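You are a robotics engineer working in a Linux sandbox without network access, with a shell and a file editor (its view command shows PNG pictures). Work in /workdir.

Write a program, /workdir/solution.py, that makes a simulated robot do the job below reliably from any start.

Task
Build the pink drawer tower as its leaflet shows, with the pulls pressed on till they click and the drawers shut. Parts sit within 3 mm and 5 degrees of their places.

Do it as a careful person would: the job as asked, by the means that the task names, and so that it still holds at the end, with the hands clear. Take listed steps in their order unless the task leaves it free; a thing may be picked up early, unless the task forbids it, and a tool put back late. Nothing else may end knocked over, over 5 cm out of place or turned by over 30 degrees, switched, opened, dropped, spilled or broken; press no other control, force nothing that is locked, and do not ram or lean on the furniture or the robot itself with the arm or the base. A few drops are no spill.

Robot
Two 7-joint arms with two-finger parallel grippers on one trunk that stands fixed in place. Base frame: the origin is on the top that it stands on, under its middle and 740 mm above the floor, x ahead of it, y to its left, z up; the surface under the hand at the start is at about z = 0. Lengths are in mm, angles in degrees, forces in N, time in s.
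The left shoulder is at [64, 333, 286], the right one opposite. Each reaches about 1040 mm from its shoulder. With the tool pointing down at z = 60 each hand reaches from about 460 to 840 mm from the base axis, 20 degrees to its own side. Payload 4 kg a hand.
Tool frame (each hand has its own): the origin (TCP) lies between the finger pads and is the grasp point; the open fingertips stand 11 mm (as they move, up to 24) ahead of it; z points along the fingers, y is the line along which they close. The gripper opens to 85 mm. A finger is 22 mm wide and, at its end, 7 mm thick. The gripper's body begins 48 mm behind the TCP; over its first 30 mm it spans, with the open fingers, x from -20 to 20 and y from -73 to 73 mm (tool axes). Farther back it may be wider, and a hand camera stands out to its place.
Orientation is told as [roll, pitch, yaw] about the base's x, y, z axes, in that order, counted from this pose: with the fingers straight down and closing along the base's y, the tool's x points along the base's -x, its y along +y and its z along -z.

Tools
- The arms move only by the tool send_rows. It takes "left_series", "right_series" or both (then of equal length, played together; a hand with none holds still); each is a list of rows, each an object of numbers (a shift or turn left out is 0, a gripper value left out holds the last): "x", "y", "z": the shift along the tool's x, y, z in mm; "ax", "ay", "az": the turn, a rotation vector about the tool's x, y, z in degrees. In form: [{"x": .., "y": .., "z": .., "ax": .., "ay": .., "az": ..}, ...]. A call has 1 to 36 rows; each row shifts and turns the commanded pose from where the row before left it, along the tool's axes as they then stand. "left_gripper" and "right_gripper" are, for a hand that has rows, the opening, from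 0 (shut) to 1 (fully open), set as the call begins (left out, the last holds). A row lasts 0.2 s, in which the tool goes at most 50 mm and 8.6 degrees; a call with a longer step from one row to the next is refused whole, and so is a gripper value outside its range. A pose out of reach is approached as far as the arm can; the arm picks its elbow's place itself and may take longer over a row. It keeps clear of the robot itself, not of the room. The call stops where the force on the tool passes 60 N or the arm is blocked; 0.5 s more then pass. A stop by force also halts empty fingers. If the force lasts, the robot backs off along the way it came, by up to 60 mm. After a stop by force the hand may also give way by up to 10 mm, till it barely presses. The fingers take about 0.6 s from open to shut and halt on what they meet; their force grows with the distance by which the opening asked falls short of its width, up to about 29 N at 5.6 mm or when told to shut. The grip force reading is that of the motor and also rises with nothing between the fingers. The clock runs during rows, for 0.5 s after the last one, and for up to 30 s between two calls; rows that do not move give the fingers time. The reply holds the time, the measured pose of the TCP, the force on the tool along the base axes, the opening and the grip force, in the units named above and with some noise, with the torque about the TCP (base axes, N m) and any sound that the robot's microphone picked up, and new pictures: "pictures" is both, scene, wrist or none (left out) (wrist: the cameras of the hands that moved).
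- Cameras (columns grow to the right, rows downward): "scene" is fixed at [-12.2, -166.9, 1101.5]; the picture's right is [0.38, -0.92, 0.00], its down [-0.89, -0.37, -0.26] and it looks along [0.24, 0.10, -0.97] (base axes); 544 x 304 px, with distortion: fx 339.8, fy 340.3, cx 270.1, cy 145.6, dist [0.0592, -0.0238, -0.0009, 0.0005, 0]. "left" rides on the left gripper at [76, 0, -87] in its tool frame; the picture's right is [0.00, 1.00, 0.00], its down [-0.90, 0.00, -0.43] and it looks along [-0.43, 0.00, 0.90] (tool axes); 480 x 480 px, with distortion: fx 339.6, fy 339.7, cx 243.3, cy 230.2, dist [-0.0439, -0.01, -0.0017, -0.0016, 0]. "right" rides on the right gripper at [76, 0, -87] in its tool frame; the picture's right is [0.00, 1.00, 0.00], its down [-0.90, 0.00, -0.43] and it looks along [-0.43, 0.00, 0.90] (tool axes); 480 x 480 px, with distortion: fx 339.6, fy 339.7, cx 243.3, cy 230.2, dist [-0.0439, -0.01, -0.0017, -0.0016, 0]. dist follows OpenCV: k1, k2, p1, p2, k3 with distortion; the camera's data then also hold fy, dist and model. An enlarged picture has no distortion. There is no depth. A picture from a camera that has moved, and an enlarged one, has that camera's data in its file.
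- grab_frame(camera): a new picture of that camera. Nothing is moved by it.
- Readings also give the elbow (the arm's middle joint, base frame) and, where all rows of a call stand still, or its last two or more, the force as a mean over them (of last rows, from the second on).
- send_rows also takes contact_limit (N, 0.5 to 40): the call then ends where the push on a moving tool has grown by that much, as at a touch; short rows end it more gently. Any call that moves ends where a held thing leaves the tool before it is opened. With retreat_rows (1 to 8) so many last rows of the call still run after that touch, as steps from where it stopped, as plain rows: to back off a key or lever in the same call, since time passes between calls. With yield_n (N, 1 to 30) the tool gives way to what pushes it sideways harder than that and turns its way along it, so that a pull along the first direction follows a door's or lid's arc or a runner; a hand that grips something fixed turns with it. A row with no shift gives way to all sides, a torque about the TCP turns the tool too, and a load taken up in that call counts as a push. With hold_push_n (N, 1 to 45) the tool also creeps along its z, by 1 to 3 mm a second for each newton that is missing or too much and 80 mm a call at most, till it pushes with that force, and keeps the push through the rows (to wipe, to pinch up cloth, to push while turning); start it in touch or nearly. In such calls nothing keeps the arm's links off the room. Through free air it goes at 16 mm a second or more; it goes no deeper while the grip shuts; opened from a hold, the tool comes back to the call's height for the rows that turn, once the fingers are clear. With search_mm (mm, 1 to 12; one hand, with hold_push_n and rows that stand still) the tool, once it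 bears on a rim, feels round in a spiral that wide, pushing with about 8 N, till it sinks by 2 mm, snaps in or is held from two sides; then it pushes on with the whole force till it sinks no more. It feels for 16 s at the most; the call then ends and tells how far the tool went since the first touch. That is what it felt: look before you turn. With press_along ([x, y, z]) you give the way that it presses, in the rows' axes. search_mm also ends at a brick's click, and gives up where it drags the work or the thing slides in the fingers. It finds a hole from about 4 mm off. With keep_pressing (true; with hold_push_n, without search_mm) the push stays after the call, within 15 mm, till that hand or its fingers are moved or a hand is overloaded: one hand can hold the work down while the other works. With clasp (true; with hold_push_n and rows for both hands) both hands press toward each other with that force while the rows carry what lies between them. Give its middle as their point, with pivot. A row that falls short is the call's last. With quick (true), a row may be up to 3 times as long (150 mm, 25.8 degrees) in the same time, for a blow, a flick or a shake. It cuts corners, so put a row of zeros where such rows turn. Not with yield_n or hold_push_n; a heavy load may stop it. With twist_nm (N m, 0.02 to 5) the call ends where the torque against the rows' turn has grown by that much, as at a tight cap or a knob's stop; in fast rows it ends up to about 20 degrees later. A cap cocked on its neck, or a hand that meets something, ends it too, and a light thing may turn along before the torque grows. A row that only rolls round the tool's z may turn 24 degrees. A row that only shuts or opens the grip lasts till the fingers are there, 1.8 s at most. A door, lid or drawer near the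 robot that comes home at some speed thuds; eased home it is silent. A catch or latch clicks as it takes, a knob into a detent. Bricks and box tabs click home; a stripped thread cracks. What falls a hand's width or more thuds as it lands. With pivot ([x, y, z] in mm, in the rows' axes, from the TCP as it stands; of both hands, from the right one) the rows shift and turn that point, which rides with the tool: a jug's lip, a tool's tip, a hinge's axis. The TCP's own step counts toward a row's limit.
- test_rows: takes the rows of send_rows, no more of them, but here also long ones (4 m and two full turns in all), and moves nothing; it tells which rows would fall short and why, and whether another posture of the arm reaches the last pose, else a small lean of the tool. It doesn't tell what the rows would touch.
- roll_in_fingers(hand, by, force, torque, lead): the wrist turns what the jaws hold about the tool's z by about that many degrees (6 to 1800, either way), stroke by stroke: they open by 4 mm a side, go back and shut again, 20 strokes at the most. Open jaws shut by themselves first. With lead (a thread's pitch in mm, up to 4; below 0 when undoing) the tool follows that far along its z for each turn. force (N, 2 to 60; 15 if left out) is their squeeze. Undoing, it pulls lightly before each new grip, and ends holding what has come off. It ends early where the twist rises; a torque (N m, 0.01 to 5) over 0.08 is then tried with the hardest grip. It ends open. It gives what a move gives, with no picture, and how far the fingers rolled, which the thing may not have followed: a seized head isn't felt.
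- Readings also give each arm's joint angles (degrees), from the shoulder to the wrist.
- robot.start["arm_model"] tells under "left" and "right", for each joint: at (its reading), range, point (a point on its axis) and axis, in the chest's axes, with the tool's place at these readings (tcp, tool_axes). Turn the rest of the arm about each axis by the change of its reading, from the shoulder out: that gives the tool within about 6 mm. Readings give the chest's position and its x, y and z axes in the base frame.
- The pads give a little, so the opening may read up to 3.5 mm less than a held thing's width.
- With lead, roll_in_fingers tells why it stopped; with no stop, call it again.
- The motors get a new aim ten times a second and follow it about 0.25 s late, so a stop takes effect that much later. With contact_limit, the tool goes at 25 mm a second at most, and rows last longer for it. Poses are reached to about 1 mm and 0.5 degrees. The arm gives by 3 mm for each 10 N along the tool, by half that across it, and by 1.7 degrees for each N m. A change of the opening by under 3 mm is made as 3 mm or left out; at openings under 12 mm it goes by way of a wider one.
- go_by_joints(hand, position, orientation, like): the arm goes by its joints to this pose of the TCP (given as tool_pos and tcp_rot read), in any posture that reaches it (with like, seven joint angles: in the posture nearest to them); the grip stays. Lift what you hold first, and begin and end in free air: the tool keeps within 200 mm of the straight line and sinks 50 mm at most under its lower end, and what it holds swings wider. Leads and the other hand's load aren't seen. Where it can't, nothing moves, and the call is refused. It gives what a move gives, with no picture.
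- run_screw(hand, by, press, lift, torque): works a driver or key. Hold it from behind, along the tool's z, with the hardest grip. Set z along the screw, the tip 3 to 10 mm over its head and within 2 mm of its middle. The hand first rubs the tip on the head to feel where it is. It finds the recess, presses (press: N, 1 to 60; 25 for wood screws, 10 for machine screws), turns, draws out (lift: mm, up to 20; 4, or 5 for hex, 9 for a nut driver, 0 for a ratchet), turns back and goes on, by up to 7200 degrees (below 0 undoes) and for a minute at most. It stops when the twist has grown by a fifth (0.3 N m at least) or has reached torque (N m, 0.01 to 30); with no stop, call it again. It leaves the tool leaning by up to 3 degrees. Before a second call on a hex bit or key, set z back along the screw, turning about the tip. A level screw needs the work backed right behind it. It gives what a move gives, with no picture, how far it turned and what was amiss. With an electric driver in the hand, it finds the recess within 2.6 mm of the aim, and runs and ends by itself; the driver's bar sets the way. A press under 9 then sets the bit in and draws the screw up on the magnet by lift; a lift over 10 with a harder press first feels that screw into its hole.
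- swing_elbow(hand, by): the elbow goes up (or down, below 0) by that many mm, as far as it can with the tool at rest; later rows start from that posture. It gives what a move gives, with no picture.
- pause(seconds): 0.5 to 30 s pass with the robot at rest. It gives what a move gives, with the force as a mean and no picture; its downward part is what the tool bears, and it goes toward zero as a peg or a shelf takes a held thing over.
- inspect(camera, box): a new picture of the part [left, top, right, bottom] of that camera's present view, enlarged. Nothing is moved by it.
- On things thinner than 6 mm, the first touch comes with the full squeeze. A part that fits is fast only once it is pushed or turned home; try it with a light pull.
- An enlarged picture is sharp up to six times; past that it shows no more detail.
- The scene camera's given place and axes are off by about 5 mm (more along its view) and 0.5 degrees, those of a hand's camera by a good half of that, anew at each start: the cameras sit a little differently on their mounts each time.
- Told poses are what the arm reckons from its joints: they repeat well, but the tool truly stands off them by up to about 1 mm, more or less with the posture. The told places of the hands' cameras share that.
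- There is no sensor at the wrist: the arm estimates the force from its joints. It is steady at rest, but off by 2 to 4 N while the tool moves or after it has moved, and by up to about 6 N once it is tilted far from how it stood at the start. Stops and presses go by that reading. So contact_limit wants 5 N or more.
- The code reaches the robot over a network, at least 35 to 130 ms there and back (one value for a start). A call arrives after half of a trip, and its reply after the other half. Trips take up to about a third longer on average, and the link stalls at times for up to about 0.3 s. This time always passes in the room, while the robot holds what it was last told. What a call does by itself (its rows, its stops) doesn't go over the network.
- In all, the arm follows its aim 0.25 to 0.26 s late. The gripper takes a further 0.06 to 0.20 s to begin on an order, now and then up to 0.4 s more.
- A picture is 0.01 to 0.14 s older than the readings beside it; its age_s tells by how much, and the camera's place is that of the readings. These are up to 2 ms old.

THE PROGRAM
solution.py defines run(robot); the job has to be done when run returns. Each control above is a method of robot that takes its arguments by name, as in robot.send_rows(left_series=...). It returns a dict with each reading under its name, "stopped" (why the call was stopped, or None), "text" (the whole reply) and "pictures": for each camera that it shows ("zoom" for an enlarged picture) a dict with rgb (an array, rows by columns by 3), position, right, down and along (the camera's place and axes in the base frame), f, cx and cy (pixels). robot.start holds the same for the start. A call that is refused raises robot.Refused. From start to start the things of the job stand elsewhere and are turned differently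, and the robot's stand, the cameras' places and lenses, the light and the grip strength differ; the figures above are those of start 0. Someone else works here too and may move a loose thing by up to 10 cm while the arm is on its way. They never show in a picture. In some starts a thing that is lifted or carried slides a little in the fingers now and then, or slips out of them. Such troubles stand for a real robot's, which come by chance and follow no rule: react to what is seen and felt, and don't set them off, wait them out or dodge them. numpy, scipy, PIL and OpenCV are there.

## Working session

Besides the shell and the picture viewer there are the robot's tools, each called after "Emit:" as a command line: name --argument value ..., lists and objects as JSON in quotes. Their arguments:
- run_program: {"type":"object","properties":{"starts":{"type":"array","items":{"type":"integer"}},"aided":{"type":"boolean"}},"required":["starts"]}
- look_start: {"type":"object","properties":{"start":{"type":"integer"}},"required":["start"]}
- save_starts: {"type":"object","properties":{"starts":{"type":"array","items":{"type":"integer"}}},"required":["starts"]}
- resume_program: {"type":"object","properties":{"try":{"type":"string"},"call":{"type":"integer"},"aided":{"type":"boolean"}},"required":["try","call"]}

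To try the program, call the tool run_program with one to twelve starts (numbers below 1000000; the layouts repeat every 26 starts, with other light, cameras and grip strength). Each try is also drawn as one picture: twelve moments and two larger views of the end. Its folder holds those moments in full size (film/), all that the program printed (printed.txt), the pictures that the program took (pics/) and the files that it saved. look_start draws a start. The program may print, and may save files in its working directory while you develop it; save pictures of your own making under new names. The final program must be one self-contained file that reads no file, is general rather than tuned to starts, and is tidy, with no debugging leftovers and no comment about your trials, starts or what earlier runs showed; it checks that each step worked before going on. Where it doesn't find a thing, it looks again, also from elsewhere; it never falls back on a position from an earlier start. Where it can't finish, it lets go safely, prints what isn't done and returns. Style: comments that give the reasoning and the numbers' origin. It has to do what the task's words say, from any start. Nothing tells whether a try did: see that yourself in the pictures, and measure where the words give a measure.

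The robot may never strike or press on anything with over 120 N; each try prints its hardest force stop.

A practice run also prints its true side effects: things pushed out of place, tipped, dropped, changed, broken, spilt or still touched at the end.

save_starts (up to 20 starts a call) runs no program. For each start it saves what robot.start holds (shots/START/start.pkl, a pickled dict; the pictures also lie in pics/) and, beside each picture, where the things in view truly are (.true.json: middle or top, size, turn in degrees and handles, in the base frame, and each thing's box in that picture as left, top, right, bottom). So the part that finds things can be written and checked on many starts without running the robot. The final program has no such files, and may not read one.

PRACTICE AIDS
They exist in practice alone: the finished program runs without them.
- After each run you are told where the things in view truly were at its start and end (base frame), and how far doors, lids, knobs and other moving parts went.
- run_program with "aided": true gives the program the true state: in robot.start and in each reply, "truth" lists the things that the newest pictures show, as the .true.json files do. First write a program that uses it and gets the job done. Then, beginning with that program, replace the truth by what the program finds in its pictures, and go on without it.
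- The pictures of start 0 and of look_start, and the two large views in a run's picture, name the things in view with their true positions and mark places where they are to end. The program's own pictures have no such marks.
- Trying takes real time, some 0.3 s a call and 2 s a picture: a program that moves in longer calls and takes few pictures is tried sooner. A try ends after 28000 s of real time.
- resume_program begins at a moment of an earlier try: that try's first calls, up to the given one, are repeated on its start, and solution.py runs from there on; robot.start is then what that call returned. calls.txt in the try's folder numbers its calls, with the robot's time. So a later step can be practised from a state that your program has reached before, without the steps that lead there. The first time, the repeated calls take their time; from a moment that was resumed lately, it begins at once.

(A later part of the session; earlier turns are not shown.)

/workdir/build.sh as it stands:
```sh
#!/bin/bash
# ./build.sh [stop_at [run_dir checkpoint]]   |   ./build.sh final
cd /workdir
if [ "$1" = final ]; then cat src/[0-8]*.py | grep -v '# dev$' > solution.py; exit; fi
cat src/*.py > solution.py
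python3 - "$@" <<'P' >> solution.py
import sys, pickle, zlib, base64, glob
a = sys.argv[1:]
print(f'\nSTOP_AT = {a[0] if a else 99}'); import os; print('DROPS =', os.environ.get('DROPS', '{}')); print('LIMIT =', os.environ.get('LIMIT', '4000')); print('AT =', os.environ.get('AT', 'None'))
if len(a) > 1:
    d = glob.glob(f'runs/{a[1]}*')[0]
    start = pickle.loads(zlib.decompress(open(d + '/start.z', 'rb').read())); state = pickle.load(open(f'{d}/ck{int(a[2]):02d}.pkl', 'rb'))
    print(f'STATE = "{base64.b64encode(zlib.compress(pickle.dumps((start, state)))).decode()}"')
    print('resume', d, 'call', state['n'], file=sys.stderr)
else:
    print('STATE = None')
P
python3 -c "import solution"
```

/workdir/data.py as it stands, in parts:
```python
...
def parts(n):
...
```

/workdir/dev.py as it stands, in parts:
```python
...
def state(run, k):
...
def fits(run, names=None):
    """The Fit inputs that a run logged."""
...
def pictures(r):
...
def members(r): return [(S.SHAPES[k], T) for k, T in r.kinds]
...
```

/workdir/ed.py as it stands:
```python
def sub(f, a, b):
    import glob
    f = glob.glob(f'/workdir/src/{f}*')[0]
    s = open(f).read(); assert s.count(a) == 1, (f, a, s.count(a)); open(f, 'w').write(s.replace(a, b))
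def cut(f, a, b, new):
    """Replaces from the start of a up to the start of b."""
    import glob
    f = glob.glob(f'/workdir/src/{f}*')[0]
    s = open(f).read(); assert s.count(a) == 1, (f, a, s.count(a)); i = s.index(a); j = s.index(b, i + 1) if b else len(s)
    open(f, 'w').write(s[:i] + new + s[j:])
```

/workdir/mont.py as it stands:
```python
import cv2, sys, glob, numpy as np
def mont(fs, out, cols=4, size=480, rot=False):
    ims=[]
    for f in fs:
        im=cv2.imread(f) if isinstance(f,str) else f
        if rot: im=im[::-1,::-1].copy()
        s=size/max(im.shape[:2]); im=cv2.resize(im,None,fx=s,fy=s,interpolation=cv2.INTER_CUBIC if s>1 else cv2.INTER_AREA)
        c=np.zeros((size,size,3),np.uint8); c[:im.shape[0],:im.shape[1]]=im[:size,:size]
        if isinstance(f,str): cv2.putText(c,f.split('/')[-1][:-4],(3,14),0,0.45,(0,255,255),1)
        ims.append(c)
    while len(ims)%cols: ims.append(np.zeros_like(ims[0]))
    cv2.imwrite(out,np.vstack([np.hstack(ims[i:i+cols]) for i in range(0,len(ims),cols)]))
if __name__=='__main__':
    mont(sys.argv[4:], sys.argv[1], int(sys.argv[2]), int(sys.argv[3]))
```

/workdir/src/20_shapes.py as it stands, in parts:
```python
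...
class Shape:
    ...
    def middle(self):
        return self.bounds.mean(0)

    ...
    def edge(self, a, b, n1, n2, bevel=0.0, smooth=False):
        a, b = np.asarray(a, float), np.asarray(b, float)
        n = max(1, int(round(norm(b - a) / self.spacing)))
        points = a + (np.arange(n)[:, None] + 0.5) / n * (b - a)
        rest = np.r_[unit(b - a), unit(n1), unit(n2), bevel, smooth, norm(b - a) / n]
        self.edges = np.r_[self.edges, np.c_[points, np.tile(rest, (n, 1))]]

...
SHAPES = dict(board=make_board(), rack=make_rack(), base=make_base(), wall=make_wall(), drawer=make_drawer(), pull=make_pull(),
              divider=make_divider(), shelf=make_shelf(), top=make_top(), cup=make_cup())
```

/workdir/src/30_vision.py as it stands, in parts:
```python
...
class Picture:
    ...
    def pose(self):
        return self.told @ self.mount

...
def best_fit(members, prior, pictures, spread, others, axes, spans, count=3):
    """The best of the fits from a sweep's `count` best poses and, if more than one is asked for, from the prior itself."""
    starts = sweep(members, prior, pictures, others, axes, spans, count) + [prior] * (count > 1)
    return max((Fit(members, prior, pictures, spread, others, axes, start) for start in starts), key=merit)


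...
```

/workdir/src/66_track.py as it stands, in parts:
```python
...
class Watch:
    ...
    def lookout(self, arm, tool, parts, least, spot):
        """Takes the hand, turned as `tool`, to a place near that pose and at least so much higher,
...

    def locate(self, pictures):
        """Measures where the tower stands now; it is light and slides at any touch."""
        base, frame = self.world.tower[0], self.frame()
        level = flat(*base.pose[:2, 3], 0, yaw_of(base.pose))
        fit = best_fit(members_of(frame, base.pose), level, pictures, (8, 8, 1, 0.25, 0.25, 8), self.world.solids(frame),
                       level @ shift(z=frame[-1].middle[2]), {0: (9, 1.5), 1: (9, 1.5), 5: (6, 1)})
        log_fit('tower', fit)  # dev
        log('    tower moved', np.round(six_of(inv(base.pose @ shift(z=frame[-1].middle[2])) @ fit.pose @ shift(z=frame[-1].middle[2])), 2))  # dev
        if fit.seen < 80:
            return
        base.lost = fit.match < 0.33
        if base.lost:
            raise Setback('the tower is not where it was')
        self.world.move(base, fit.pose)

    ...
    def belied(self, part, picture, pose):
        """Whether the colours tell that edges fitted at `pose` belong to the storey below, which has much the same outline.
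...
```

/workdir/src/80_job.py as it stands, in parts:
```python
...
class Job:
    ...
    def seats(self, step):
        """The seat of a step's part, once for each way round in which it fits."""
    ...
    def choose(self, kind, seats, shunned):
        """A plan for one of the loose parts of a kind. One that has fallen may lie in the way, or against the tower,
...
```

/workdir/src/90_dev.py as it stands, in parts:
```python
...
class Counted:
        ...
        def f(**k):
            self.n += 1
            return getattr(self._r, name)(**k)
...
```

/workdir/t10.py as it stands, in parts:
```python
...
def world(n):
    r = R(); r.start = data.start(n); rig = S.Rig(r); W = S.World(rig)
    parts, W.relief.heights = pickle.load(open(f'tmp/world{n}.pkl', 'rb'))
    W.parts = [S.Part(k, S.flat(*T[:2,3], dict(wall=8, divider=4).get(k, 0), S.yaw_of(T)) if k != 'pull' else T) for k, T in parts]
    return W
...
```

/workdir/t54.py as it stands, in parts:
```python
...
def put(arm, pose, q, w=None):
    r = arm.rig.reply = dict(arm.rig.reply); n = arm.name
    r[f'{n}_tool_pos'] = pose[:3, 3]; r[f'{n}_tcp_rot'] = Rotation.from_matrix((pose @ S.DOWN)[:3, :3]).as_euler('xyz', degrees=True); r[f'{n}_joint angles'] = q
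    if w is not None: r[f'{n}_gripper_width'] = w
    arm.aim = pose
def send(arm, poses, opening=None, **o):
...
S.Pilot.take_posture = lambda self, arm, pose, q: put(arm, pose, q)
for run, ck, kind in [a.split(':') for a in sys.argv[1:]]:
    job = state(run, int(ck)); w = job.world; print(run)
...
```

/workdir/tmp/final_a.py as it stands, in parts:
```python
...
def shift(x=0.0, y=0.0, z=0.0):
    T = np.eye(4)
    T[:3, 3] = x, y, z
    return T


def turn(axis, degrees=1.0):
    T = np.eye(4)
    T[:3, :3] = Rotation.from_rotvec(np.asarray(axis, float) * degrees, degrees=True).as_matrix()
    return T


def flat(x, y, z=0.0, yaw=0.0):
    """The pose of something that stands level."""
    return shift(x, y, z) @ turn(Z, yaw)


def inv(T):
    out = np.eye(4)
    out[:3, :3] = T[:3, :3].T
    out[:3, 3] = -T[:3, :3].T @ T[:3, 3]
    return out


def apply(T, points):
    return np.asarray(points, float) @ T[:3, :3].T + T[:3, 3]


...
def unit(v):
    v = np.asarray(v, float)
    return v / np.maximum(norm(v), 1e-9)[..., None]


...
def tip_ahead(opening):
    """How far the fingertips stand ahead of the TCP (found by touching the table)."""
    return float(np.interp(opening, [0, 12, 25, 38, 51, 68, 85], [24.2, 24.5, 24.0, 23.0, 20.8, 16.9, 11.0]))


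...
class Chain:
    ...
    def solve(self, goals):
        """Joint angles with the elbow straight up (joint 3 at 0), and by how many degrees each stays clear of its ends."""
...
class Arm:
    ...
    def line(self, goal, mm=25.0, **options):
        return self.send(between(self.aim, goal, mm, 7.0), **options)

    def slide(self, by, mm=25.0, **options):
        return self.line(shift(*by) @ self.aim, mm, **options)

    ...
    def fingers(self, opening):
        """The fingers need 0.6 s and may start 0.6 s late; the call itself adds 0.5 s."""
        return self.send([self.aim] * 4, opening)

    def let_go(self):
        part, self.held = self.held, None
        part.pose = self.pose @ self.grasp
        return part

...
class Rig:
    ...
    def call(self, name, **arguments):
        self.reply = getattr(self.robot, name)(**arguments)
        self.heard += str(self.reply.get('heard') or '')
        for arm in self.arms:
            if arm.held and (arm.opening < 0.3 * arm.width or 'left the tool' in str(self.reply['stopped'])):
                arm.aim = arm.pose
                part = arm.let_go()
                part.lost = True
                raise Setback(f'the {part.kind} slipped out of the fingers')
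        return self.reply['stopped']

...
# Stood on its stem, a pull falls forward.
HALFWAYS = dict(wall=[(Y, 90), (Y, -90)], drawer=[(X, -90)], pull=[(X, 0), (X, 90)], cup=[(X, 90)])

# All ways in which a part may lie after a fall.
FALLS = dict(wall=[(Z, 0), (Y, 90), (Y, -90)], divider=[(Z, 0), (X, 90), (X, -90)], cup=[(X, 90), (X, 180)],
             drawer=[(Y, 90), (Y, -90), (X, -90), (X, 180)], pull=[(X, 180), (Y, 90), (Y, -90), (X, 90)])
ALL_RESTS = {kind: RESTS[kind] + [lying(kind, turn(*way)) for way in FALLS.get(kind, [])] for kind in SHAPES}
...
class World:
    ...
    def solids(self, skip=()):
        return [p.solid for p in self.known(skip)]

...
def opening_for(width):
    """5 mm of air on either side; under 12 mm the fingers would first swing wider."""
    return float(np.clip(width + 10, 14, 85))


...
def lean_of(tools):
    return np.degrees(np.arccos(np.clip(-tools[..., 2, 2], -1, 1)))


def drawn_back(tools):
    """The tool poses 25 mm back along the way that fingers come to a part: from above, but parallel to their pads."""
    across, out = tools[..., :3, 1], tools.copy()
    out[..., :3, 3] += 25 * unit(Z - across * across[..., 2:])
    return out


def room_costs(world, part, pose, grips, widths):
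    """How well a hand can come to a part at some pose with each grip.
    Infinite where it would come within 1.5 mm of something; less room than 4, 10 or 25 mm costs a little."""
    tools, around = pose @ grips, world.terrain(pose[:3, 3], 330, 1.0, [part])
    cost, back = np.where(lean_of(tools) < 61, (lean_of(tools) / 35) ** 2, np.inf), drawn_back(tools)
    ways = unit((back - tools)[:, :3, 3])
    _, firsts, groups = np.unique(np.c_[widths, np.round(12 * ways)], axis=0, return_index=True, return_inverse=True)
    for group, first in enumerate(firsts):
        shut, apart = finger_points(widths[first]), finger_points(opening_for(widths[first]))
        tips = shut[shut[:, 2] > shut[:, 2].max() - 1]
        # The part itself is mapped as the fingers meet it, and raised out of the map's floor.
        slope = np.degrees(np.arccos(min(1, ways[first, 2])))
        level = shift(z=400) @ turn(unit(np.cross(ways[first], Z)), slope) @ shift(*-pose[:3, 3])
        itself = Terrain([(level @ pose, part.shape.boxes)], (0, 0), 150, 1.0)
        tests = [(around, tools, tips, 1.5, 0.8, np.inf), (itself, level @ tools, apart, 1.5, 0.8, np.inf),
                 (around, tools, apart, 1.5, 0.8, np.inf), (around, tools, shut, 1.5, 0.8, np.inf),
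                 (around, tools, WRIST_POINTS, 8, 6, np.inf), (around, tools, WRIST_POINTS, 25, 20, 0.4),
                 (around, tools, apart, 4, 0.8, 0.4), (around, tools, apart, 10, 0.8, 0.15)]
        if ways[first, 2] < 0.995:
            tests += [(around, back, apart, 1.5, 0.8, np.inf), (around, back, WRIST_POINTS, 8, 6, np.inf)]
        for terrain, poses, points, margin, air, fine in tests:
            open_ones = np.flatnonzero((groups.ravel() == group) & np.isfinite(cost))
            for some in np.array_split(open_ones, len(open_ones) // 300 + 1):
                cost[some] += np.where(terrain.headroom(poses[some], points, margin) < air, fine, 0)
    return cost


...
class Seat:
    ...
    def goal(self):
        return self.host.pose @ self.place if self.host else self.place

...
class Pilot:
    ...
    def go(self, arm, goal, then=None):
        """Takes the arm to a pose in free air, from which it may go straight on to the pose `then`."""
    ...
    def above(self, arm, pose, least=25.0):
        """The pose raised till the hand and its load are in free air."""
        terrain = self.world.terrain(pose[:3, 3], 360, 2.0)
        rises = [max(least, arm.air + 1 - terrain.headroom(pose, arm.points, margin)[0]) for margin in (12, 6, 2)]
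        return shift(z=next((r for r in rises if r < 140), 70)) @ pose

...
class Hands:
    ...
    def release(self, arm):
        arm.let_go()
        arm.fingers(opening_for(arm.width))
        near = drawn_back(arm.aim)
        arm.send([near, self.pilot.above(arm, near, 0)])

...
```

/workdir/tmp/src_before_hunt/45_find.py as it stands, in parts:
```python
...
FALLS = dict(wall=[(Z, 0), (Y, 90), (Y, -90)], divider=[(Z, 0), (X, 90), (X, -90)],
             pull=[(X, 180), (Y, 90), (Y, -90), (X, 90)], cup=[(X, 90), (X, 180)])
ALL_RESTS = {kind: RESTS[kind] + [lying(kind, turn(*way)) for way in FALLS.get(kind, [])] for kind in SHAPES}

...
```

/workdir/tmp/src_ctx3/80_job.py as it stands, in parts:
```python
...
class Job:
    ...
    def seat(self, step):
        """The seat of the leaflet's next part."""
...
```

```bash
cd /workdir && cat > t56.py <<'E'
import sys
from dev import *
for run in sys.argv[1:]:
    out = []
    for r in fits(run, 'check_wall'):
        pics = pictures(r); m = members(r)
        up = S.best_fit(m, r.prior, pics, r.spread, r.others, r.axes, r.spans, 2)
        ls = []
        for k in (-1, 1):
            p = r.prior @ S.shift(6 * k) @ S.turn(S.Y, 12 * k) @ S.shift(-6 * k)
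            ls.append(S.best_fit(m, p, pics, (1, 1, 0.5, 1, 3, 1), r.others, p, {0: (1, 1)}, 1))
        b = max(ls, key=lambda f: f.match)
        out.append(f'{r.n}:{up.match:.2f}/{b.match:.2f}' + ('!' if b.match > up.match else ''))
    print(run, *out, flush=True)
E
timeout 200 python3 t56.py 045_start233 045_start234 045_start235 & timeout 200 python3 t56.py 045_start236 045_start237 045_start238 043_start223; wait; sed -n 95,132p src/52_hunt.py
```

```text
045_start236 11:0.65/0.24 17:0.62/0.32 29:0.69/0.61 31:0.66/0.66! 34:0.71/0.61 36:0.66/0.65 54:0.74/0.39 56:0.75/0.34 67:0.65/0.37 73:0.65/0.38 82:0.70/0.38 84:0.66/0.33 112:0.73/0.38 114:0.67/0.41 125:0.65/0.29 131:0.65/0.31 158:0.65/0.29 160:0.69/0.18
045_start233 10:0.60/0.26 16:0.64/0.25 43:0.68/0.37 45:0.67/0.21 56:0.59/0.30 62:0.61/0.23 78:0.55/0.46 84:0.37/0.65! 86:0.28/0.67! 88:0.29/0.68! 94:0.60/0.25 103:0.61/0.36 127:0.64/0.36 129:0.65/0.20 134:0.66/0.19 136:0.48/0.65! 138:0.32/0.61! 140:0.57/0.50 228:0.60/0.29 234:0.62/0.26 248:0.65/0.47 250:0.70/0.63 274:0.66/0.35 276:0.60/0.40
045_start237 10:0.60/0.32 16:0.65/0.27 40:0.70/0.40 42:0.68/0.42 47:0.67/0.48 49:0.63/0.29 60:0.62/0.37 66:0.62/0.28 99:0.73/0.39 101:0.67/0.40 112:0.63/0.40 118:0.64/0.29 144:0.70/0.36 146:0.68/0.42
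045_start234 10:0.65/0.30 16:0.66/0.35 40:0.71/0.34 42:0.70/0.45 57:0.59/0.37 63:0.62/0.32 91:0.65/0.36 93:0.67/0.44 104:0.58/0.31 110:0.61/0.31 119:0.61/0.37 121:0.67/0.40 133:0.64/0.21 135:0.54/0.32 152:0.67/0.37 154:0.70/0.40
045_start238 10:0.65/0.32 16:0.57/0.31 41:0.72/0.44 43:0.63/0.43 54:0.62/0.33 60:0.63/0.38 86:0.72/0.44 88:0.59/0.40 99:0.62/0.27 105:0.68/0.30 133:0.69/0.32 135:0.71/0.22
045_start235 10:0.61/0.33 16:0.64/0.29 45:0.68/0.37 47:0.70/0.43 58:0.62/0.30 64:0.61/0.29 88:0.70/0.38 90:0.64/0.39 101:0.61/0.30 107:0.61/0.27 136:0.69/0.37 138:0.59/0.38
043_start223 10:0.60/0.36 16:0.66/0.31 43:0.70/0.40 45:0.62/0.44 58:0.60/0.24 64:0.54/0.29 93:0.69/0.38 95:0.62/0.39 100:0.58/0.24 102:0.67/0.37 113:0.59/0.32 119:0.61/0.33 147:0.68/0.44 149:0.65/0.38 158:0.65/0.65! 160:0.69/0.70! 166:0.69/0.42 168:0.67/0.24 184:0.70/0.40 186:0.69/0.22


def fit_any(world, part, pictures, doubt, guesses=()):
    """The best fit to a part that may lie any way. Turned round or over it looks much the same, so those ways are tried too,
    and so are all plain ways of lying on the table. The right way up is favoured a little."""
    shape, others = part.shape, world.solids([part])
    traces = {picture: Traces(world, part, picture) for picture in pictures}
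    terrain = Terrain(others, part.middle, 3 * doubt + 2 * shape.radius, 2.0)
    reach, middle = 3 + shape.radius / 15, shift(*shape.core)

    def gap(poses):
        """0 for a part that rests on something, up to 1 for one that hovers and up to 2 for one that is sunk into it."""
        over, under = (terrain.headroom(poses, shape.hull[::2], margin) for margin in (2, -2))
        return ramp(over, 2, 20) + 2 * ramp(under, -3, -11)

    def fit_from(pose):
        fit = best_fit(part.members, pose, pictures, (5, 5, 5, 10, 10, 10), others, shift(*(pose @ middle)[:3, 3]),
                       {k: (reach, reach / 3) for k in range(3)}, 1)
        # An edge of a known part is no sign of this one, but the two may lie side by side.
        claimed = sum(sample(traces[o.picture].claimed, uv) @ w for o, uv, w in fit.pairs)
        loss = fit.match * max(claimed / (1e-6 + sum(w.sum() for *_, w in fit.pairs)) - 0.15, 0)
        fit.old = loss  # dev
        fit.match, fit.merit = fit.match - loss, fit.merit - fit.seen * loss
        return fit

    def worth(fit):
        bare = np.mean([trace.uncovered(picture.project(apply(fit.pose, shape.hull))) for picture, trace in traces.items()])
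        fit.bare = bare  # dev
        return fit.merit + abs(fit.merit) * (0.15 * fit.pose[2, 2] - 0.5 * gap(fit.pose)[0] - 6 * bare)

    def best(poses):
        return max(map(fit_from, poses), key=worth)

    found = Part(part.kind, best(stray_poses(part, traces.values(), gap, doubt) + list(guesses)).pose)
    turned = [found.pose @ middle @ turn(Z, yaw) @ turn(X, flip) @ inv(middle) for yaw in range(0, 360, 90) for flip in (0, 180)]
    lying_ways = [way for rest in ALL_RESTS[part.kind] for way in turnings(Part(part.kind, levelled(found, rest)))]
    plain = sorted((fit_resting(way, pictures, others, 8, 24) for way in lying_ways), key=merit)
    return best(turned + [fit.pose for fit in plain[-3:]])
```

```bash
cd /workdir && cat > t57.py <<'E'
import sys
from dev import *
for run in sys.argv[1:]:
    out = []
    for r in fits(run, 'any_shelf'):
        pics = pictures(r); m = members(r); shape = S.SHAPES['shelf']; mid = S.shift(*shape.core); reach = 3 + shape.radius / 15
        best = {1: None, -1: None}
        for yaw in range(0, 360, 90):
            for flip in (0, 180):
                p = r.pose @ mid @ S.turn(S.Z, yaw) @ S.turn(S.X, flip) @ S.inv(mid)
                f = S.best_fit(m, p, pics, (5, 5, 5, 10, 10, 10), r.others, S.shift(*(p @ mid)[:3, 3]), {k: (reach, reach / 3) for k in range(3)}, 1)
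                s = 1 if f.pose[2, 2] > 0 else -1
                if best[s] is None or f.merit > best[s].merit: best[s] = f
        out.append(f'{r.n}:up {best[1].merit:.0f}({best[1].match:.2f}) dn {best[-1].merit:.0f}({best[-1].match:.2f}) z{r.pose[2,3]:.0f} t{np.degrees(np.arccos(abs(r.pose[2,2]))):.0f};')
    print(run, *out, flush=True)
E
L=$(ls runs/0[34]*/f*any_shelf0.jpg | cut -d/ -f2 | uniq | tac); echo $L | wc -w; A=$(echo $L | tr ' ' '\n' | awk 'NR%2'); B=$(echo $L | tr ' ' '\n' | awk 'NR%2==0'); OMP_NUM_THREADS=1 timeout 150 python3 t57.py $A & OMP_NUM_THREADS=1 timeout 150 python3 t57.py $B; wait; grep -n "drawn_back" src/*.py
```

```text
16
045_start237 45:up 473(0.54) dn 385(0.52) z51 t14;
045_start234 46:up 405(0.53) dn 385(0.55) z0 t1;
043_start223 98:up 189(0.49) dn 198(0.50) z49 t73;
041_start208 122:up 512(0.59) dn 468(0.59) z-0 t1; 125:up 498(0.58) dn 420(0.56) z0 t0;
040_start203 88:up 556(0.61) dn 483(0.61) z0 t0;
038_start195 54:up 433(0.53) dn 428(0.57) z-0 t1;
045_start233 132:up 369(0.50) dn 534(0.66) z18 t5; 144:up 360(0.48) dn 499(0.61) z13 t5; 153:up 333(0.47) dn 495(0.62) z13 t5; 157:up 260(0.42) dn 390(0.55) z12 t4; 217:up 385(0.50) dn 495(0.62) z5 t5;
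037_start186 106:up -3(0.06) dn -3(0.06) z223 t37; 108:up 504(0.58) dn 475(0.60) z0 t0;
041_start210 49:up 443(0.54) dn 405(0.55) z44 t1;
040_start205 90:up 491(0.58) dn 444(0.60) z0 t1;
033_start170 136:up 549(0.61) dn 486(0.61) z-0 t0;
033_start168 92:up 0(0.00) dn 0(0.00) z206 t6; 94:up 497(0.57) dn 443(0.58) z0 t0;
039_start197 45:up 451(0.54) dn 373(0.53) z-1 t1;
037_start190 50:up 524(0.59) dn 428(0.56) z52 t10;
036_start179 48:up 347(0.48) dn 329(0.49) z49 t12;
033_start169 46:up 0(0.00) dn 0(0.00) z213 t15; 48:up 542(0.62) dn 427(0.58) z0 t1;
src/55_grips.py:109:def drawn_back(tools):
src/55_grips.py:120:    cost, back = np.where(lean_of(tools) < 61, (lean_of(tools) / 35) ** 2, np.inf), drawn_back(tools)
src/70_hands.py:28:        near = drawn_back(tool)
src/70_hands.py:55:        near = drawn_back(arm.aim)
```

```bash
cd /workdir && cp -r src tmp/src_045 && sed -n 95,200p src/66_track.py | grep -n "xxxx"; grep -n "def belied" -A75 src/66_track.py; sed -n 50,60p src/70_hands.py
```

```text
253:    def belied(self, part, picture, pose):
254-        """Whether the colours tell that edges fitted at `pose` belong to the storey below, which has much the same outline.
255-        A missing pull leaves the white lug bare, and in the place of a missing wall's pegs the table shows."""
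256-        def colour_at(colour, points):
257-            uv, shown = picture.shows(points)
258-            return sample(picture.colour(colour), uv[shown & ~hidden(points, picture.pose[:3, 3], self.world.solids([part]))])
259-
260-        lug = apply(part.seat.goal, [(x, -3.5, 0.5) for x in range(-7, 8)])
261-        if part.kind == 'pull':
262-            return colour_at('white', lug).sum() > colour_at('teal', lug).sum()
263-        return part.kind == 'wall' and np.any(colour_at('pink', apply(pose, [(0, -PEG_Y, 48), (0, PEG_Y, 48)])) < 0.5)
264-
265-    def sits(self, arm, part, seat):
266-        """Whether a picture shows the part in its seat. A plate hides the walls that it would be measured against,
267-        but its pegs leave it no play: if it lies level and low enough, it tells where the tower is."""
268-        plate, wide = part.kind in ('shelf', 'top'), [arm.snap()]
269-        if not plate:
270-            self.locate(wide)
271-        if seat.host.kind == 'drawer':
272-            self.measure_drawer(seat.host, wide)
273-        close = [look_at(arm, around(part))] if part.shape.radius < 20 else wide
274-        reach = 8 if plate else 3
275-        along = 0.3 if part.kind == 'divider' else reach  # a divider's ends are hidden, and the drawer's sides leave it no play
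276-        fit = best_fit(part.members, seat.goal, close, (along, reach, 2, 2, 2, 3), self.world.solids([part]), seat.goal,
277-                       {0: (along, 1), 1: (reach, 1)}, 2)
278-        miss = seat.miss(fit.pose)
279-        log_fit('check_' + part.kind, fit)  # dev
280-        log('    CHECK', part.kind, np.round(miss, 2))  # dev
281-        if fit.match < SURE or norm(miss[:3] * [3 / reach, 3 / reach, 1]) > 2.8 or norm(miss[3:]) > 4:
282-            return False
283-        if self.belied(part, close[0], fit.pose):
284-            return False
285-        shifted = seat.goal @ flat(*miss[:2], 0, miss[5])
286-        if plate:
287-            self.world.move(seat.host, shifted @ inv(seat.place))
288-        part.pose = shifted if part.kind == 'drawer' else seat.goal
289-        return True
290-
291-    def check(self, arm, part, seat):
292-        """Looks whether a part sits in its seat; a doubt gets more looks from other sides."""
293-        world, poses = self.world, []
294-        part.pose, part.seat = seat.goal, seat
295-        with contextlib.suppress(NoWay):
296-            self.lookout(arm, arm.aim, [part] + [seat.host] * (seat.host.kind == 'drawer'), 25, part.middle)
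297-        while arm:
298-            with contextlib.suppress(Setback):
299-                if self.sits(arm, part, seat):
300-                    return
301-            poses.append(arm.pose)
302-            arm = len(poses) < 3 and self.pilot.view(self.rig.free_arms, part.middle, 220, unlike=poses)
303-        part.seat, world.tower = None, [p for p in world.tower if p is not part]
304-        part.lost = not self.study(part)
305-        raise Setback(f'the {part.kind} does not sit right')
306-
307-    def audit(self, arm):
308-        """Nothing holds the uppermost walls down, so a knock may have taken one off."""
309-        for wall in [p for p in self.frame() if p.kind == 'wall' and self.world.floor(p) < p.top - 12]:
310-            self.check(arm, wall, wall.seat)
311-
312-    def face(self, drawer):
313-        """Measures a drawer from the front, for the parts above hide it."""
314-        poses = []
315-        while len(poses) < 3:
316-            arm = self.pilot.view(self.rig.arms, apply(drawer.pose, [0, -60, 20]), 220, poses, 35, drawer.pose[:3, 1])
317-            if arm is None:
318-                break
319-            poses.append(arm.pose)
320-            picture = arm.snap()
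321-            self.locate([picture])
322-            if self.measure_drawer(drawer, [picture]):
323-                break
            raise Setback(f'the {part.kind} does not come free')

    def release(self, arm):
        arm.let_go()
        arm.fingers(opening_for(arm.width))
        near = drawn_back(arm.aim)
        arm.send([near, self.pilot.above(arm, near, 0)])

    def lower(self, arm, goal, hover, under=8.0):
        """Lowers the held part from `hover` mm over a pose till it touches."""
        if arm.settle(shift(z=hover) @ goal @ inv(arm.grasp)):
```

```bash
cd /workdir && PYTHONPATH=/workdir python3 - <<'E'
from ed import *
sub('66', '''    def locate(self, pictures):
        """Measures where the tower stands now; it is light and slides at any touch."""
        base, frame = self.world.tower[0], self.frame()
''', '''    def locate(self, pictures, suspect=None):
        """Measures where the tower stands now, for it is light and slides at any touch. A `suspect` part has no say in that."""
        base, frame = self.world.tower[0], [p for p in self.frame() if p is not suspect]
''')
sub('66', "            self.locate(wide)\n", "            self.locate(wide, part)\n")
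sub('66', '''    def sits(self, arm, part, seat):''', '''    def leaning_match(self, wall, pictures):
        """A knock may leave a wall jammed on its pegs, tipped by about 12 degrees over a lower edge. How well does that fit?"""
        poses = [wall.seat.goal @ shift(6 * k) @ turn(Y, 12 * k) @ shift(-6 * k) for k in (-1, 1)]
        return max(best_fit(wall.members, pose, pictures, (1, 1, 0.5, 1, 3, 1), self.world.solids([wall]), pose,
                            {0: (1, 1)}, 1).match for pose in poses)

    def sits(self, arm, part, seat):''')
sub('66', "        if self.belied(part, close[0], fit.pose):\n", "        if self.belied(part, close[0], fit.pose) or part.kind == 'wall' and self.leaning_match(part, close) > fit.match + 0.07:\n")
sub('45', "HALFWAYS = dict(wall=[(Y, 90), (Y, -90)], drawer=[(X, -90)], pull=[(X, 0), (X, 90)], cup=[(X, 90)])",
 "HALFWAYS = dict(wall=[(Y, 90), (Y, -90)], drawer=[(X, -90)], pull=[(X, 0), (X, 90)], cup=[(X, 90)], shelf=[(X, -90)])")
sub('45', "# All ways in which a part may lie after a fall.", "# All ways in which a part may lie after a fall. Upside down, a shelf is propped up by its stop: 9 mm in 109 are 4.7 degrees.")
sub('45', "pull=[(X, 180), (Y, 90), (Y, -90), (X, 90)])", "pull=[(X, 180), (Y, 90), (Y, -90), (X, 90)],\n             shelf=[(X, 175.3), (X, -90)], top=[(X, 180)])")
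sub('52', "    reach, middle = 3 + shape.radius / 15, shift(*shape.core)\n", "    reach, middle = 3 + shape.radius / 15, shift(*shape.core)\n    favour = 0.07 if part.kind == 'shelf' else 0.15  # a shelf's stop tells plainly which side is up\n")
sub('52', "(0.15 * fit.pose[2, 2] - 0.5", "(favour * fit.pose[2, 2] - 0.5")
cut('55', "def drawn_back(tools):", "\n\ndef room_costs", '''def drawn_back(tools, kind, pose):
    """The tool poses some way back along the way that fingers come to a part: from above, but parallel to their pads.
    A shelf that stands on its edge has a bar over its window, so there the fingers go lengthwise."""
    if kind == 'shelf' and abs(pose[2, 2]) < 0.5:
        return tools @ shift(z=-45)
    across, out = tools[..., :3, 1], tools.copy()
    out[..., :3, 3] += 25 * unit(Z - across * across[..., 2:])
    return out
''')
sub('55', "drawn_back(tools)\n", "drawn_back(tools, part.kind, pose)\n")
sub('70', "near = drawn_back(tool)", "near = drawn_back(tool, part.kind, part.pose)")
sub('70', """        arm.let_go()
        arm.fingers(opening_for(arm.width))
        near = drawn_back(arm.aim)""", """        part = arm.let_go()
        arm.fingers(opening_for(arm.width))
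        near = drawn_back(arm.aim, part.kind, part.pose)""")
E
./build.sh; cat > t58.py <<'E'
import sys, time
exec(open('t54.py').read().split("for run, ck, kind")[0])
run, ck = sys.argv[1].split(':')
job = state(run, int(ck)); w = job.world
for a in job.rig.arms: put(a, a.aim, a.chain.solve([a.aim])[0][0], 14.)
job.watch.study = lambda *a: True
part = [p for p in w.loose if p.kind == 'shelf'][0]
for p in [p for p in w.loose if p.kind == 'shelf'][1:]: w.parts.remove(p)
part.pose = S.flat(*part.middle[:2], 0, float(sys.argv[2])) @ S.ALL_RESTS['shelf'][1]
step = int(ck) - 1; tried = []
for attempt in range(5):
    t = time.time(); plan = job.choose('shelf', job.seats(step), tried); tried.append(plan); arm, part = plan.arm, plan.part
    tool = part.pose @ plan.grip; goal = plan.seat.goal @ plan.grip
    print(' plan', np.round(part.middle), arm.name, plan.width, round(plan.cost, 2), round(S.lean_of(tool)), round(S.lean_of(goal)), 'host' if plan.seat.host else ('STOP', plan.seat.goal[2]), 'tip', S.apply(plan.grip, [0, 0, S.tip_ahead(plan.width)]), round(time.time() - t))
    try:
        job.watch.lookout(arm, tool, [part], 70, part.middle)
        near = S.drawn_back(tool, part.kind, part.pose); above = job.pilot.above(arm, near, 0)
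        job.pilot.go(arm, above, tool); arm.send([near, tool], S.opening_for(plan.width))
        arm.held, arm.width, arm.grasp = part, plan.width, S.inv(plan.grip); arm.send([tool], plan.width)
        arm.slide(16 * S.Z); arm.line(job.pilot.above(arm, arm.aim, 10))
        job.pilot.go(arm, job.pilot.above(arm, goal, 20), goal); arm.send([goal])
        job.hands.release(arm)
        print('  OK')
        if plan.seat.host: break
    except S.Setback as e:
        print('  FAIL', e); arm.held = None
E
OMP_NUM_THREADS=1 timeout 200 python3 t58.py 045_start233:12 30 > tmp/a.txt 2>&1 & OMP_NUM_THREADS=1 timeout 200 python3 t58.py 045_start236:12 130 > tmp/b.txt 2>&1; wait; grep -v send tmp/a.txt tmp/b.txt
```

```text
tmp/a.txt: plan [479. 568.   4.] left 26.5 15.12 3 3 ('STOP', array([ 0.  ,  0.08, -1.  , 12.6 ])) tip [-37.75  -0.7    9.29] 16
tmp/a.txt:  OK
tmp/a.txt: plan [252.  84.   4.] right 26.5 13.06 50 45 ('STOP', array([ 0., -1.,  0., 56.])) tip [37.75  5.39  3.74] 15
tmp/a.txt:  OK
tmp/a.txt: plan [259.  80.  56.] right 26.5 7.32 45 45 ('STOP', array([0., 0., 1., 0.])) tip [37.75  0.87  8.79] 3
tmp/a.txt:  OK
tmp/a.txt: plan [252.  84.   9.] left 19.5 0.85 0 0 host tip [  0.   -46.25   1.6 ] 1
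tmp/a.txt:  OK
tmp/b.txt: plan [531. 273.   4.] left 26.5 13.06 3 3 ('STOP', array([ 0.  ,  0.08, -1.  , 12.6 ])) tip [37.75 -0.7   9.29] 34
tmp/b.txt:  OK
tmp/b.txt: plan [452. 128.   4.] left 26.5 11.32 50 45 ('STOP', array([ 0., -1.,  0., 56.])) tip [37.75  5.39  3.74] 22
tmp/b.txt:  OK
tmp/b.txt: plan [445. 124.  56.] right 26.5 4.68 45 45 host tip [37.75  0.87  8.79] 1
tmp/b.txt:  OK
```

```bash
cd /workdir && sed -n 583,592p runs/045_start233/calls.txt; AT="(588,'shelf')" LIMIT=2500 ./build.sh 14 045_start233 12; tail -4 solution.py | cut -c1-80
```

```text
583 1381.6 s send_rows
584 1383.0 s send_rows
585 1383.8 s send_rows
586 1389.1 s send_rows
587 1391.4 s send_rows
588 1391.4 s grab_frame
589 1396.7 s send_rows
590 1396.8 s grab_frame
591 1420.1 s send_rows
592 1420.2 s inspect
DROPS = {}
LIMIT = 2500
AT = (588,'shelf')
STATE = "eJzt3Ql8XHWBB/D0ooAggscioBQUN2IpvaDlnKEFUwgFKYi6CG3apk2wbdo0oeUuCEI1aoWresume runs/045_start233 call 575
```

```bash
cd /workdir && AT="(586,'shelf')" LIMIT=2500 ./build.sh 14 045_start233 12
```

```text
resume runs/045_start233 call 575
```

Emit:
resume_program --try "045_start233" --call 586

```text
start 233: the program ran to its end; ended at 1982 s after 219 calls; force stops 0; side effects: none; picture: runs/046_start233/film.png
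truly, at the start (base frame, mm): tower base middle [333.0, 280.0, 9.0], turned 90.0 degrees; side wall middle [302.0, 417.0, 33.0], turned -53.0 degrees; side wall middle [278.0, 449.0, 33.0], turned -53.0 degrees; tower drawer middle [235.0, 63.0, 15.0], turned 76.0 degrees; drawer divider middle [405.0, -16.0, 17.0], turned -84.0 degrees; tower shelf middle [468.0, 413.0, 9.0], turned -169.0 degrees; side wall middle [254.0, 481.0, 33.0], turned -53.0 degrees; tower drawer middle [177.0, -75.0, 15.0], turned 72.0 degrees; drawer divider middle [449.0, -11.0, 17.0], turned -84.0 degrees; tower shelf middle [477.0, 569.0, 9.0], turned 108.0 degrees; tower drawer middle [446.0, 95.0, 15.0], turned -90.0 degrees; drawer divider middle [492.0, -6.0, 17.0], turned -84.0 degrees; tower top middle [473.0, 239.0, 8.0], turned -95.0 degrees; brush cup middle [171.0, 223.0, 24.0], turned 22.0 degrees; drawer pull middle [369.0, 186.0, 6.0], turned 158.0 degrees; drawer pull middle [595.0, -108.0, 6.0], turned 137.0 degrees
truly, at the end (base frame, mm): tower base middle [333.0, 281.0, 9.0], turned 90.0 degrees; side wall middle [333.0, 236.0, 34.0], turned -90.0 degrees; tower drawer middle [339.0, 281.0, 66.0], turned 90.0 degrees; drawer divider middle [333.0, 281.0, 68.0], turned -89.0 degrees; tower shelf middle [332.0, 281.0, 52.0], turned 90.0 degrees; side wall middle [333.0, 236.0, 76.0], turned 90.0 degrees; side wall middle [332.0, 326.0, 76.0], turned -90.0 degrees; tower drawer middle [177.0, -75.0, 15.0], turned 72.0 degrees; tower shelf middle [333.0, 281.0, 94.0], turned 90.0 degrees; side wall middle [334.0, 236.0, 118.0], turned -89.0 degrees; side wall middle [181.0, 576.0, 33.0], turned -53.0 degrees; drawer divider middle [493.0, -6.0, 17.0], turned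 -84.0 degrees; tower top middle [473.0, 239.0, 8.0], turned -95.0 degrees; brush cup middle [171.0, 223.0, 24.0], turned 22.0 degrees; drawer pull middle [369.0, 186.0, 6.0], turned 158.0 degrees; drawer pull middle [399.0, 281.0, 67.0], turned 91.0 degrees
Setback: the shelf does not stay as it is laid down.
Setback: the wall does not sit right.
Setback: the wall does not sit right.
```

```bash
cd /workdir; W=3000 ./sm 046_start233; grep -n "PLAN\|lowered\|SETBACK" runs/046_start233/log.txt | cut -c1-150; ls runs/046_start233/*.jpg | xargs -n1 basename | tr '\n' ' '
```

```text
12: drawer 1 is out by -0.25 tilt 0.0 <the shelf does not stay as it is laid down> NOTE stray 0.72 0.0 [ 260. 399. 18. -150. 97. 6.] se.63 an.63 NOTE any 497 496 [-0.08 0.01 -1. 18.27] 0.0 to.55 TM[6.5,-0.9,-0.9,-0.2] ch.64 CK[-5.3,-0.9,2.3,-0.5,-0.8,0.3] to.40 TM[-9.9,-7.2,-3.1,0.3] ch.56 CK[2.0,3.0,-0.6,-0.3,0.5,-0.1] to.39(f007) TM[9.5,7.0,3.0,-0.3] ch.47 CK[-1.2,-0.3,-0.8,0.1,-5.7,0.2] se.62 <the wall does not sit right> to.47 TM[-4.9,-2.6,0.1,0.2] ch.40 CK[0.6,1.7,1.3,-1.0,-5.0,-0.1] to.00(f012) ch.33(f013) CK[-2.6,2.1,0.1,-0.4,-0.7,-0.2] to.66 ch.50 CK[4.0,0.3,0.8,-0.2,-2.0,-0.1] se.39(f016) an.00(f017) NOTE any 94 0 [ -0.16 0.73 -0.66 260.33] 0.0 <the wall does not sit right> NOTE stray 0.49 0.08 [336. 326. 55. -7. -13. -89.] se.49 an.38(f019) NOTE any 153 83 [ 0.21 0.02 0.98 52.08] 0.11 se.05(f020) an.00(f021) NOTE any -54 0 [ -0.67 0.73 0.13 217. ] 0.0 NOTE stray 0.63 0.02 [334. 323. 51. -12. 12. 90.] se.55 an.50 NOTE any 209 174 [-0.25 -0.02 0.97 52.56] 0.05 wall L w6 c9.23 se.53 ha.64 to.63 v-0 ha.68 to.60 ch.61 ok
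11: wall L w6 c9.22 se.62 ha.64 to.62 v-0 ha.66 to.00(f034) ch.63 ok
12: drawer 1 is out by -0.25 tilt 0.0 shelf L w26.5 c13.2 STOP se.67 ha.69 v-0 se.64 shelf R w26.5 c6.92 STOP se.68 ha.60 SLID[-1,-1,3,1,-2,1] v-0 se.63 shelf R w26.5 c0.64 se.67 ha.63 to.68 v1 ha.63 ch.68 ok
13: wall L w12 c0.39 se.69 ha.54 to.61 TM[-2.0,-0.5,-1.6,0.1] v1 ha.58 to.65 ch.65 ok
14:
3:[ 580     0] SETBACK the shelf does not stay as it is laid down
34:[ 672  1483] SETBACK the wall does not sit right
58:[ 697  1511] SETBACK the wall does not sit right
85:[ 814  1617] PLAN wall [333. 235.  75.] left width 6 cost 9.23 leans 8 7 
115:[ 852  1682]     lowered [ 0.34  0.16 -0.05  0.04 -0.2  -0.23]
127:[ 867  1688] PLAN wall [333. 330.  76.] left width 6 cost 9.22 leans 1 15 
152:[ 891  1722]     lowered [-0.41 -0.36 -0.46 -0.28  0.15  0.04]
165:[ 909  1727] PLAN shelf [260. 400.  11.] left width 26.5 cost 13.2 leans 39 53 STOP at [252.  84.  56. -81. -47.  47.]
191:[ 942  1789]     lowered [ 0.59  1.1  -0.47  0.24  0.17 -0.11]
198:[ 959  1802] PLAN shelf [245.  89.  56.] right width 26.5 cost 6.92 leans 45 45 STOP at [252.  84.   0.   0.   0.  60.]
223:[ 992  1866]     lowered [ 1.28 -0.72 -0.46  0.1  -0.32  0.  ]
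230:[1008  1878] PLAN shelf [252.  86.   8.] right width 26.5 cost 0.64 leans 0 0 
260:[1042  1928]     lowered [ 0.04 -0.31  0.62  0.07  0.06 -0.1 ]
270:[1054  1934] PLAN wall [207. 544.  32.] left width 12 cost 0.39 leans 7 7 
299:[1081  1976]     lowered [-0.13 -0.43  0.53  0.    0.41  0.46]
f001_see_shelf0.jpg f001_see_shelf1.jpg f002_any_shelf0.jpg f002_any_shelf1.jpg f003_tower0.jpg f004_check_wall0.jpg f005_tower0.jpg f006_check_wall0.jpg f007_tower0.jpg f008_check_wall0.jpg f009_see_wall0.jpg f009_see_wall1.jpg f010_tower0.jpg f011_check_wall0.jpg f013_check_wall0.jpg f014_tower0.jpg f015_check_wall0.jpg f016_see_wall0.jpg f016_see_wall1.jpg f018_see_wall0.jpg f018_see_wall1.jpg f019_any_wall0.jpg f019_any_wall1.jpg f020_see_wall0.jpg f020_see_wall1.jpg f022_see_wall0.jpg f022_see_wall1.jpg f023_any_wall0.jpg f023_any_wall1.jpg f024_see_wall0.jpg f025_hand_wall0.jpg f026_tower0.jpg f027_hand_wall0.jpg f028_tower0.jpg f029_check_wall0.jpg f030_see_wall0.jpg f031_hand_wall0.jpg f032_tower0.jpg f033_hand_wall0.jpg f035_check_wall0.jpg f036_see_shelf0.jpg f037_hand_shelf0.jpg f038_see_shelf0.jpg f038_see_shelf1.jpg f039_see_shelf0.jpg f040_hand_shelf0.jpg f041_see_shelf0.jpg f041_see_shelf1.jpg f042_see_shelf0.jpg f043_hand_shelf0.jpg f044_tower0.jpg f045_hand_shelf0.jpg f046_check_shelf0.jpg f047_see_wall0.jpg f048_hand_wall0.jpg f049_tower0.jpg f050_hand_wall0.jpg f051_tower0.jpg f052_check_wall0.jpg 
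```

```bash
cd /workdir && R=runs/046_start233; python3 mont.py tmp/m.png 4 320 $R/f003* $R/f005* $R/f007* $R/f010* $R/f014* $R/f016*0.jpg $R/f020*0.jpg $R/f037* $R/f038* $R/f039* $R/f040* | tail -1
```

```text
(no output)
```

View /workdir/tmp/m.png

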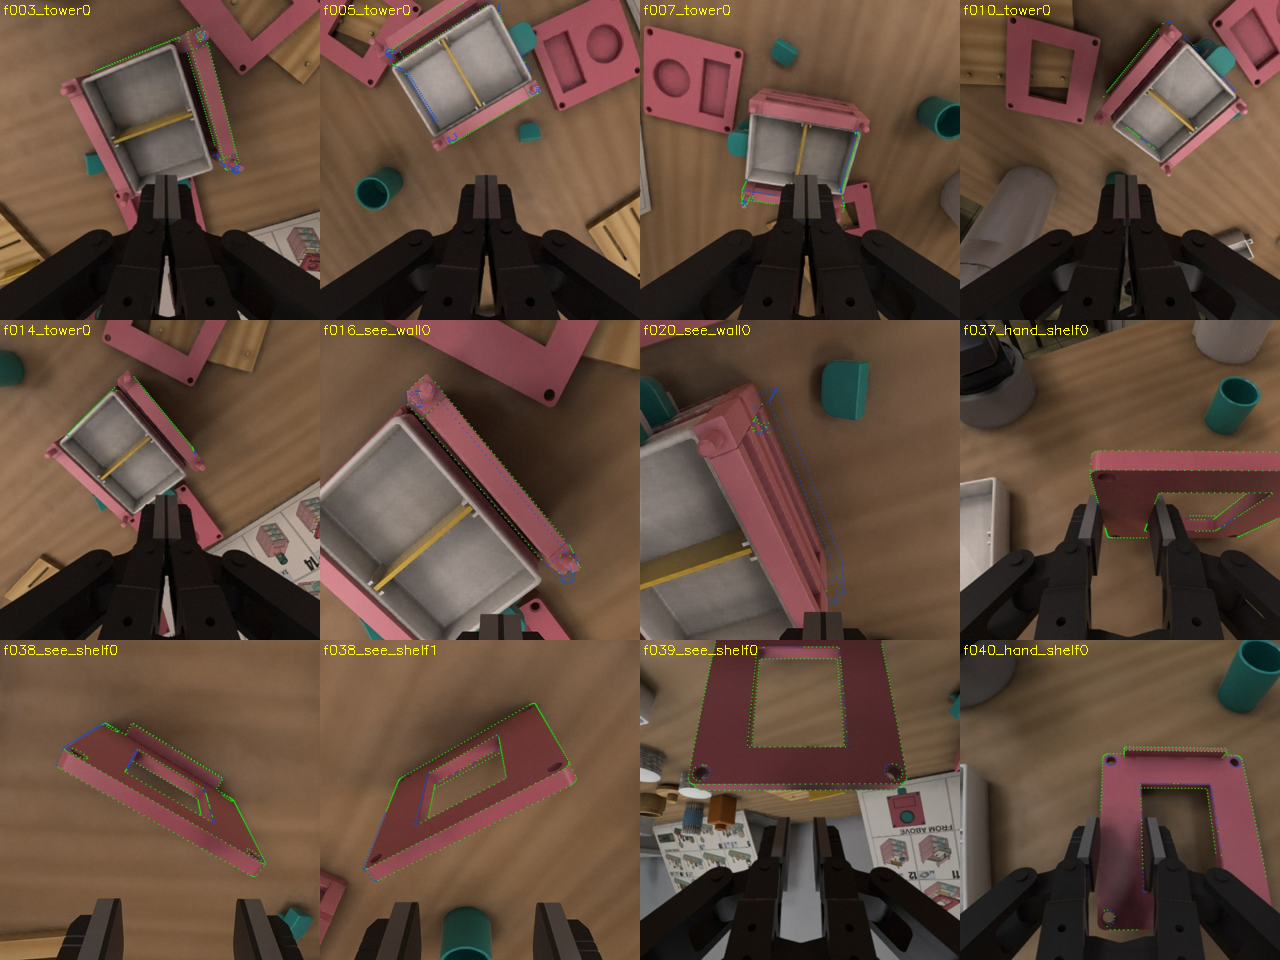

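```bash
cd /workdir && cat > t56.py <<'E'
import sys
from dev import *
for run in sys.argv[1:]:
    out = []
    for r in fits(run, 'check_wall'):
        pics = pictures(r); m = members(r)
        up = S.best_fit(m, r.prior, pics, r.spread, r.others, r.axes, r.spans, 2)
        ls = []
        for a in (-12, 0, 12):
            p = r.prior @ S.shift(6 * np.sign(a)) @ S.turn(S.Y, a) @ S.shift(-6 * np.sign(a))
            ls.append(S.best_fit(m, p, pics, (10, 3, 1, 0.5, 1, 1), r.others, p, {0: (9, 1), 1: (2, 1)}, 2))
        b = max(ls[0].match, ls[2].match); u = max(up.match, ls[1].match)
        out.append(f'{r.n}:{100*u:.0f}/{100*b:.0f}' + ('!' if b > u else ''))
    print(run, *out, flush=True)
E
OMP_NUM_THREADS=1 timeout 100 python3 t56.py 045_start233 045_start234 045_start235 043_start220 043_start221 & OMP_NUM_THREADS=1 timeout 100 python3 t56.py 046_start233 045_start236 045_start237 045_start238 043_start223; wait
```

```text
046_start233 4:69/46 6:56/43 8:61/51 11:49/55! 13:59/62! 15:52/61! 29:61/42 35:64/49 52:66/54
045_start233 10:60/44 16:64/48 43:70/42 45:69/60 56:59/41 62:61/51 78:55/50 84:39/65! 86:62/67! 88:62/68! 94:60/56 103:61/50 127:66/38 129:67/60 134:67/56 136:48/65! 138:53/52 140:59/64! 228:60/41 234:62/51 248:65/53 250:70/54 274:68/46 276:61/55
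045_start236 11:65/53 17:64/38 29:70/60 31:66/72! 34:71/61 36:66/72! 54:74/43 56:75/45 67:65/50 73:65/47 82:71/52 84:66/48 112:73/43 114:68/55 125:65/48 131:66/49 158:65/40 160:70/59
045_start234 10:65/53 16:66/57 40:71/44 42:70/57 57:59/50 63:63/39 91:65/39 93:67/56 104:58/48 110:61/47 119:62/45 121:67/46 133:65/61 135:54/58! 152:68/46 154:70/55
045_start237 10:61/50 16:65/54 40:71/44 42:69/55 47:67/44 49:65/60 60:62/48 66:62/47 99:74/43 101:68/54 112:63/50 118:64/46 144:71/40 146:68/58
045_start235 10:62/50 16:64/51 45:69/40 47:71/54 58:62/45 64:61/47 88:72/45 90:66/54 101:61/46 107:62/48 136:71/42 138:60/53
045_start238 10:67/49 16:58/50 41:73/43 43:64/53 54:63/47 60:63/48 86:72/49 88:61/56 99:62/48 105:69/50 133:69/45 135:72/44
043_start220 10:64/38 16:60/52 41:68/41 43:66/54 54:57/48 60:58/47 85:68/45 87:63/55 98:64/48 104:58/49 132:67/46 134:59/52
043_start223 10:62/55 16:66/51 43:71/45 45:66/57 58:60/53 64:54/45 93:70/44 95:64/54 100:58/63! 102:67/53 113:59/43 119:61/43 147:69/43 149:65/55 158:65/63 160:69/67 166:69/37 168:68/48 184:70/45 186:70/50
043_start221 10:59/54 16:57/48 40:65/41 42:56/51 53:56/52 59:51/42 86:64/42 88:56/49 99:55/42 105:52/41 133:63/42 135:56/50
```

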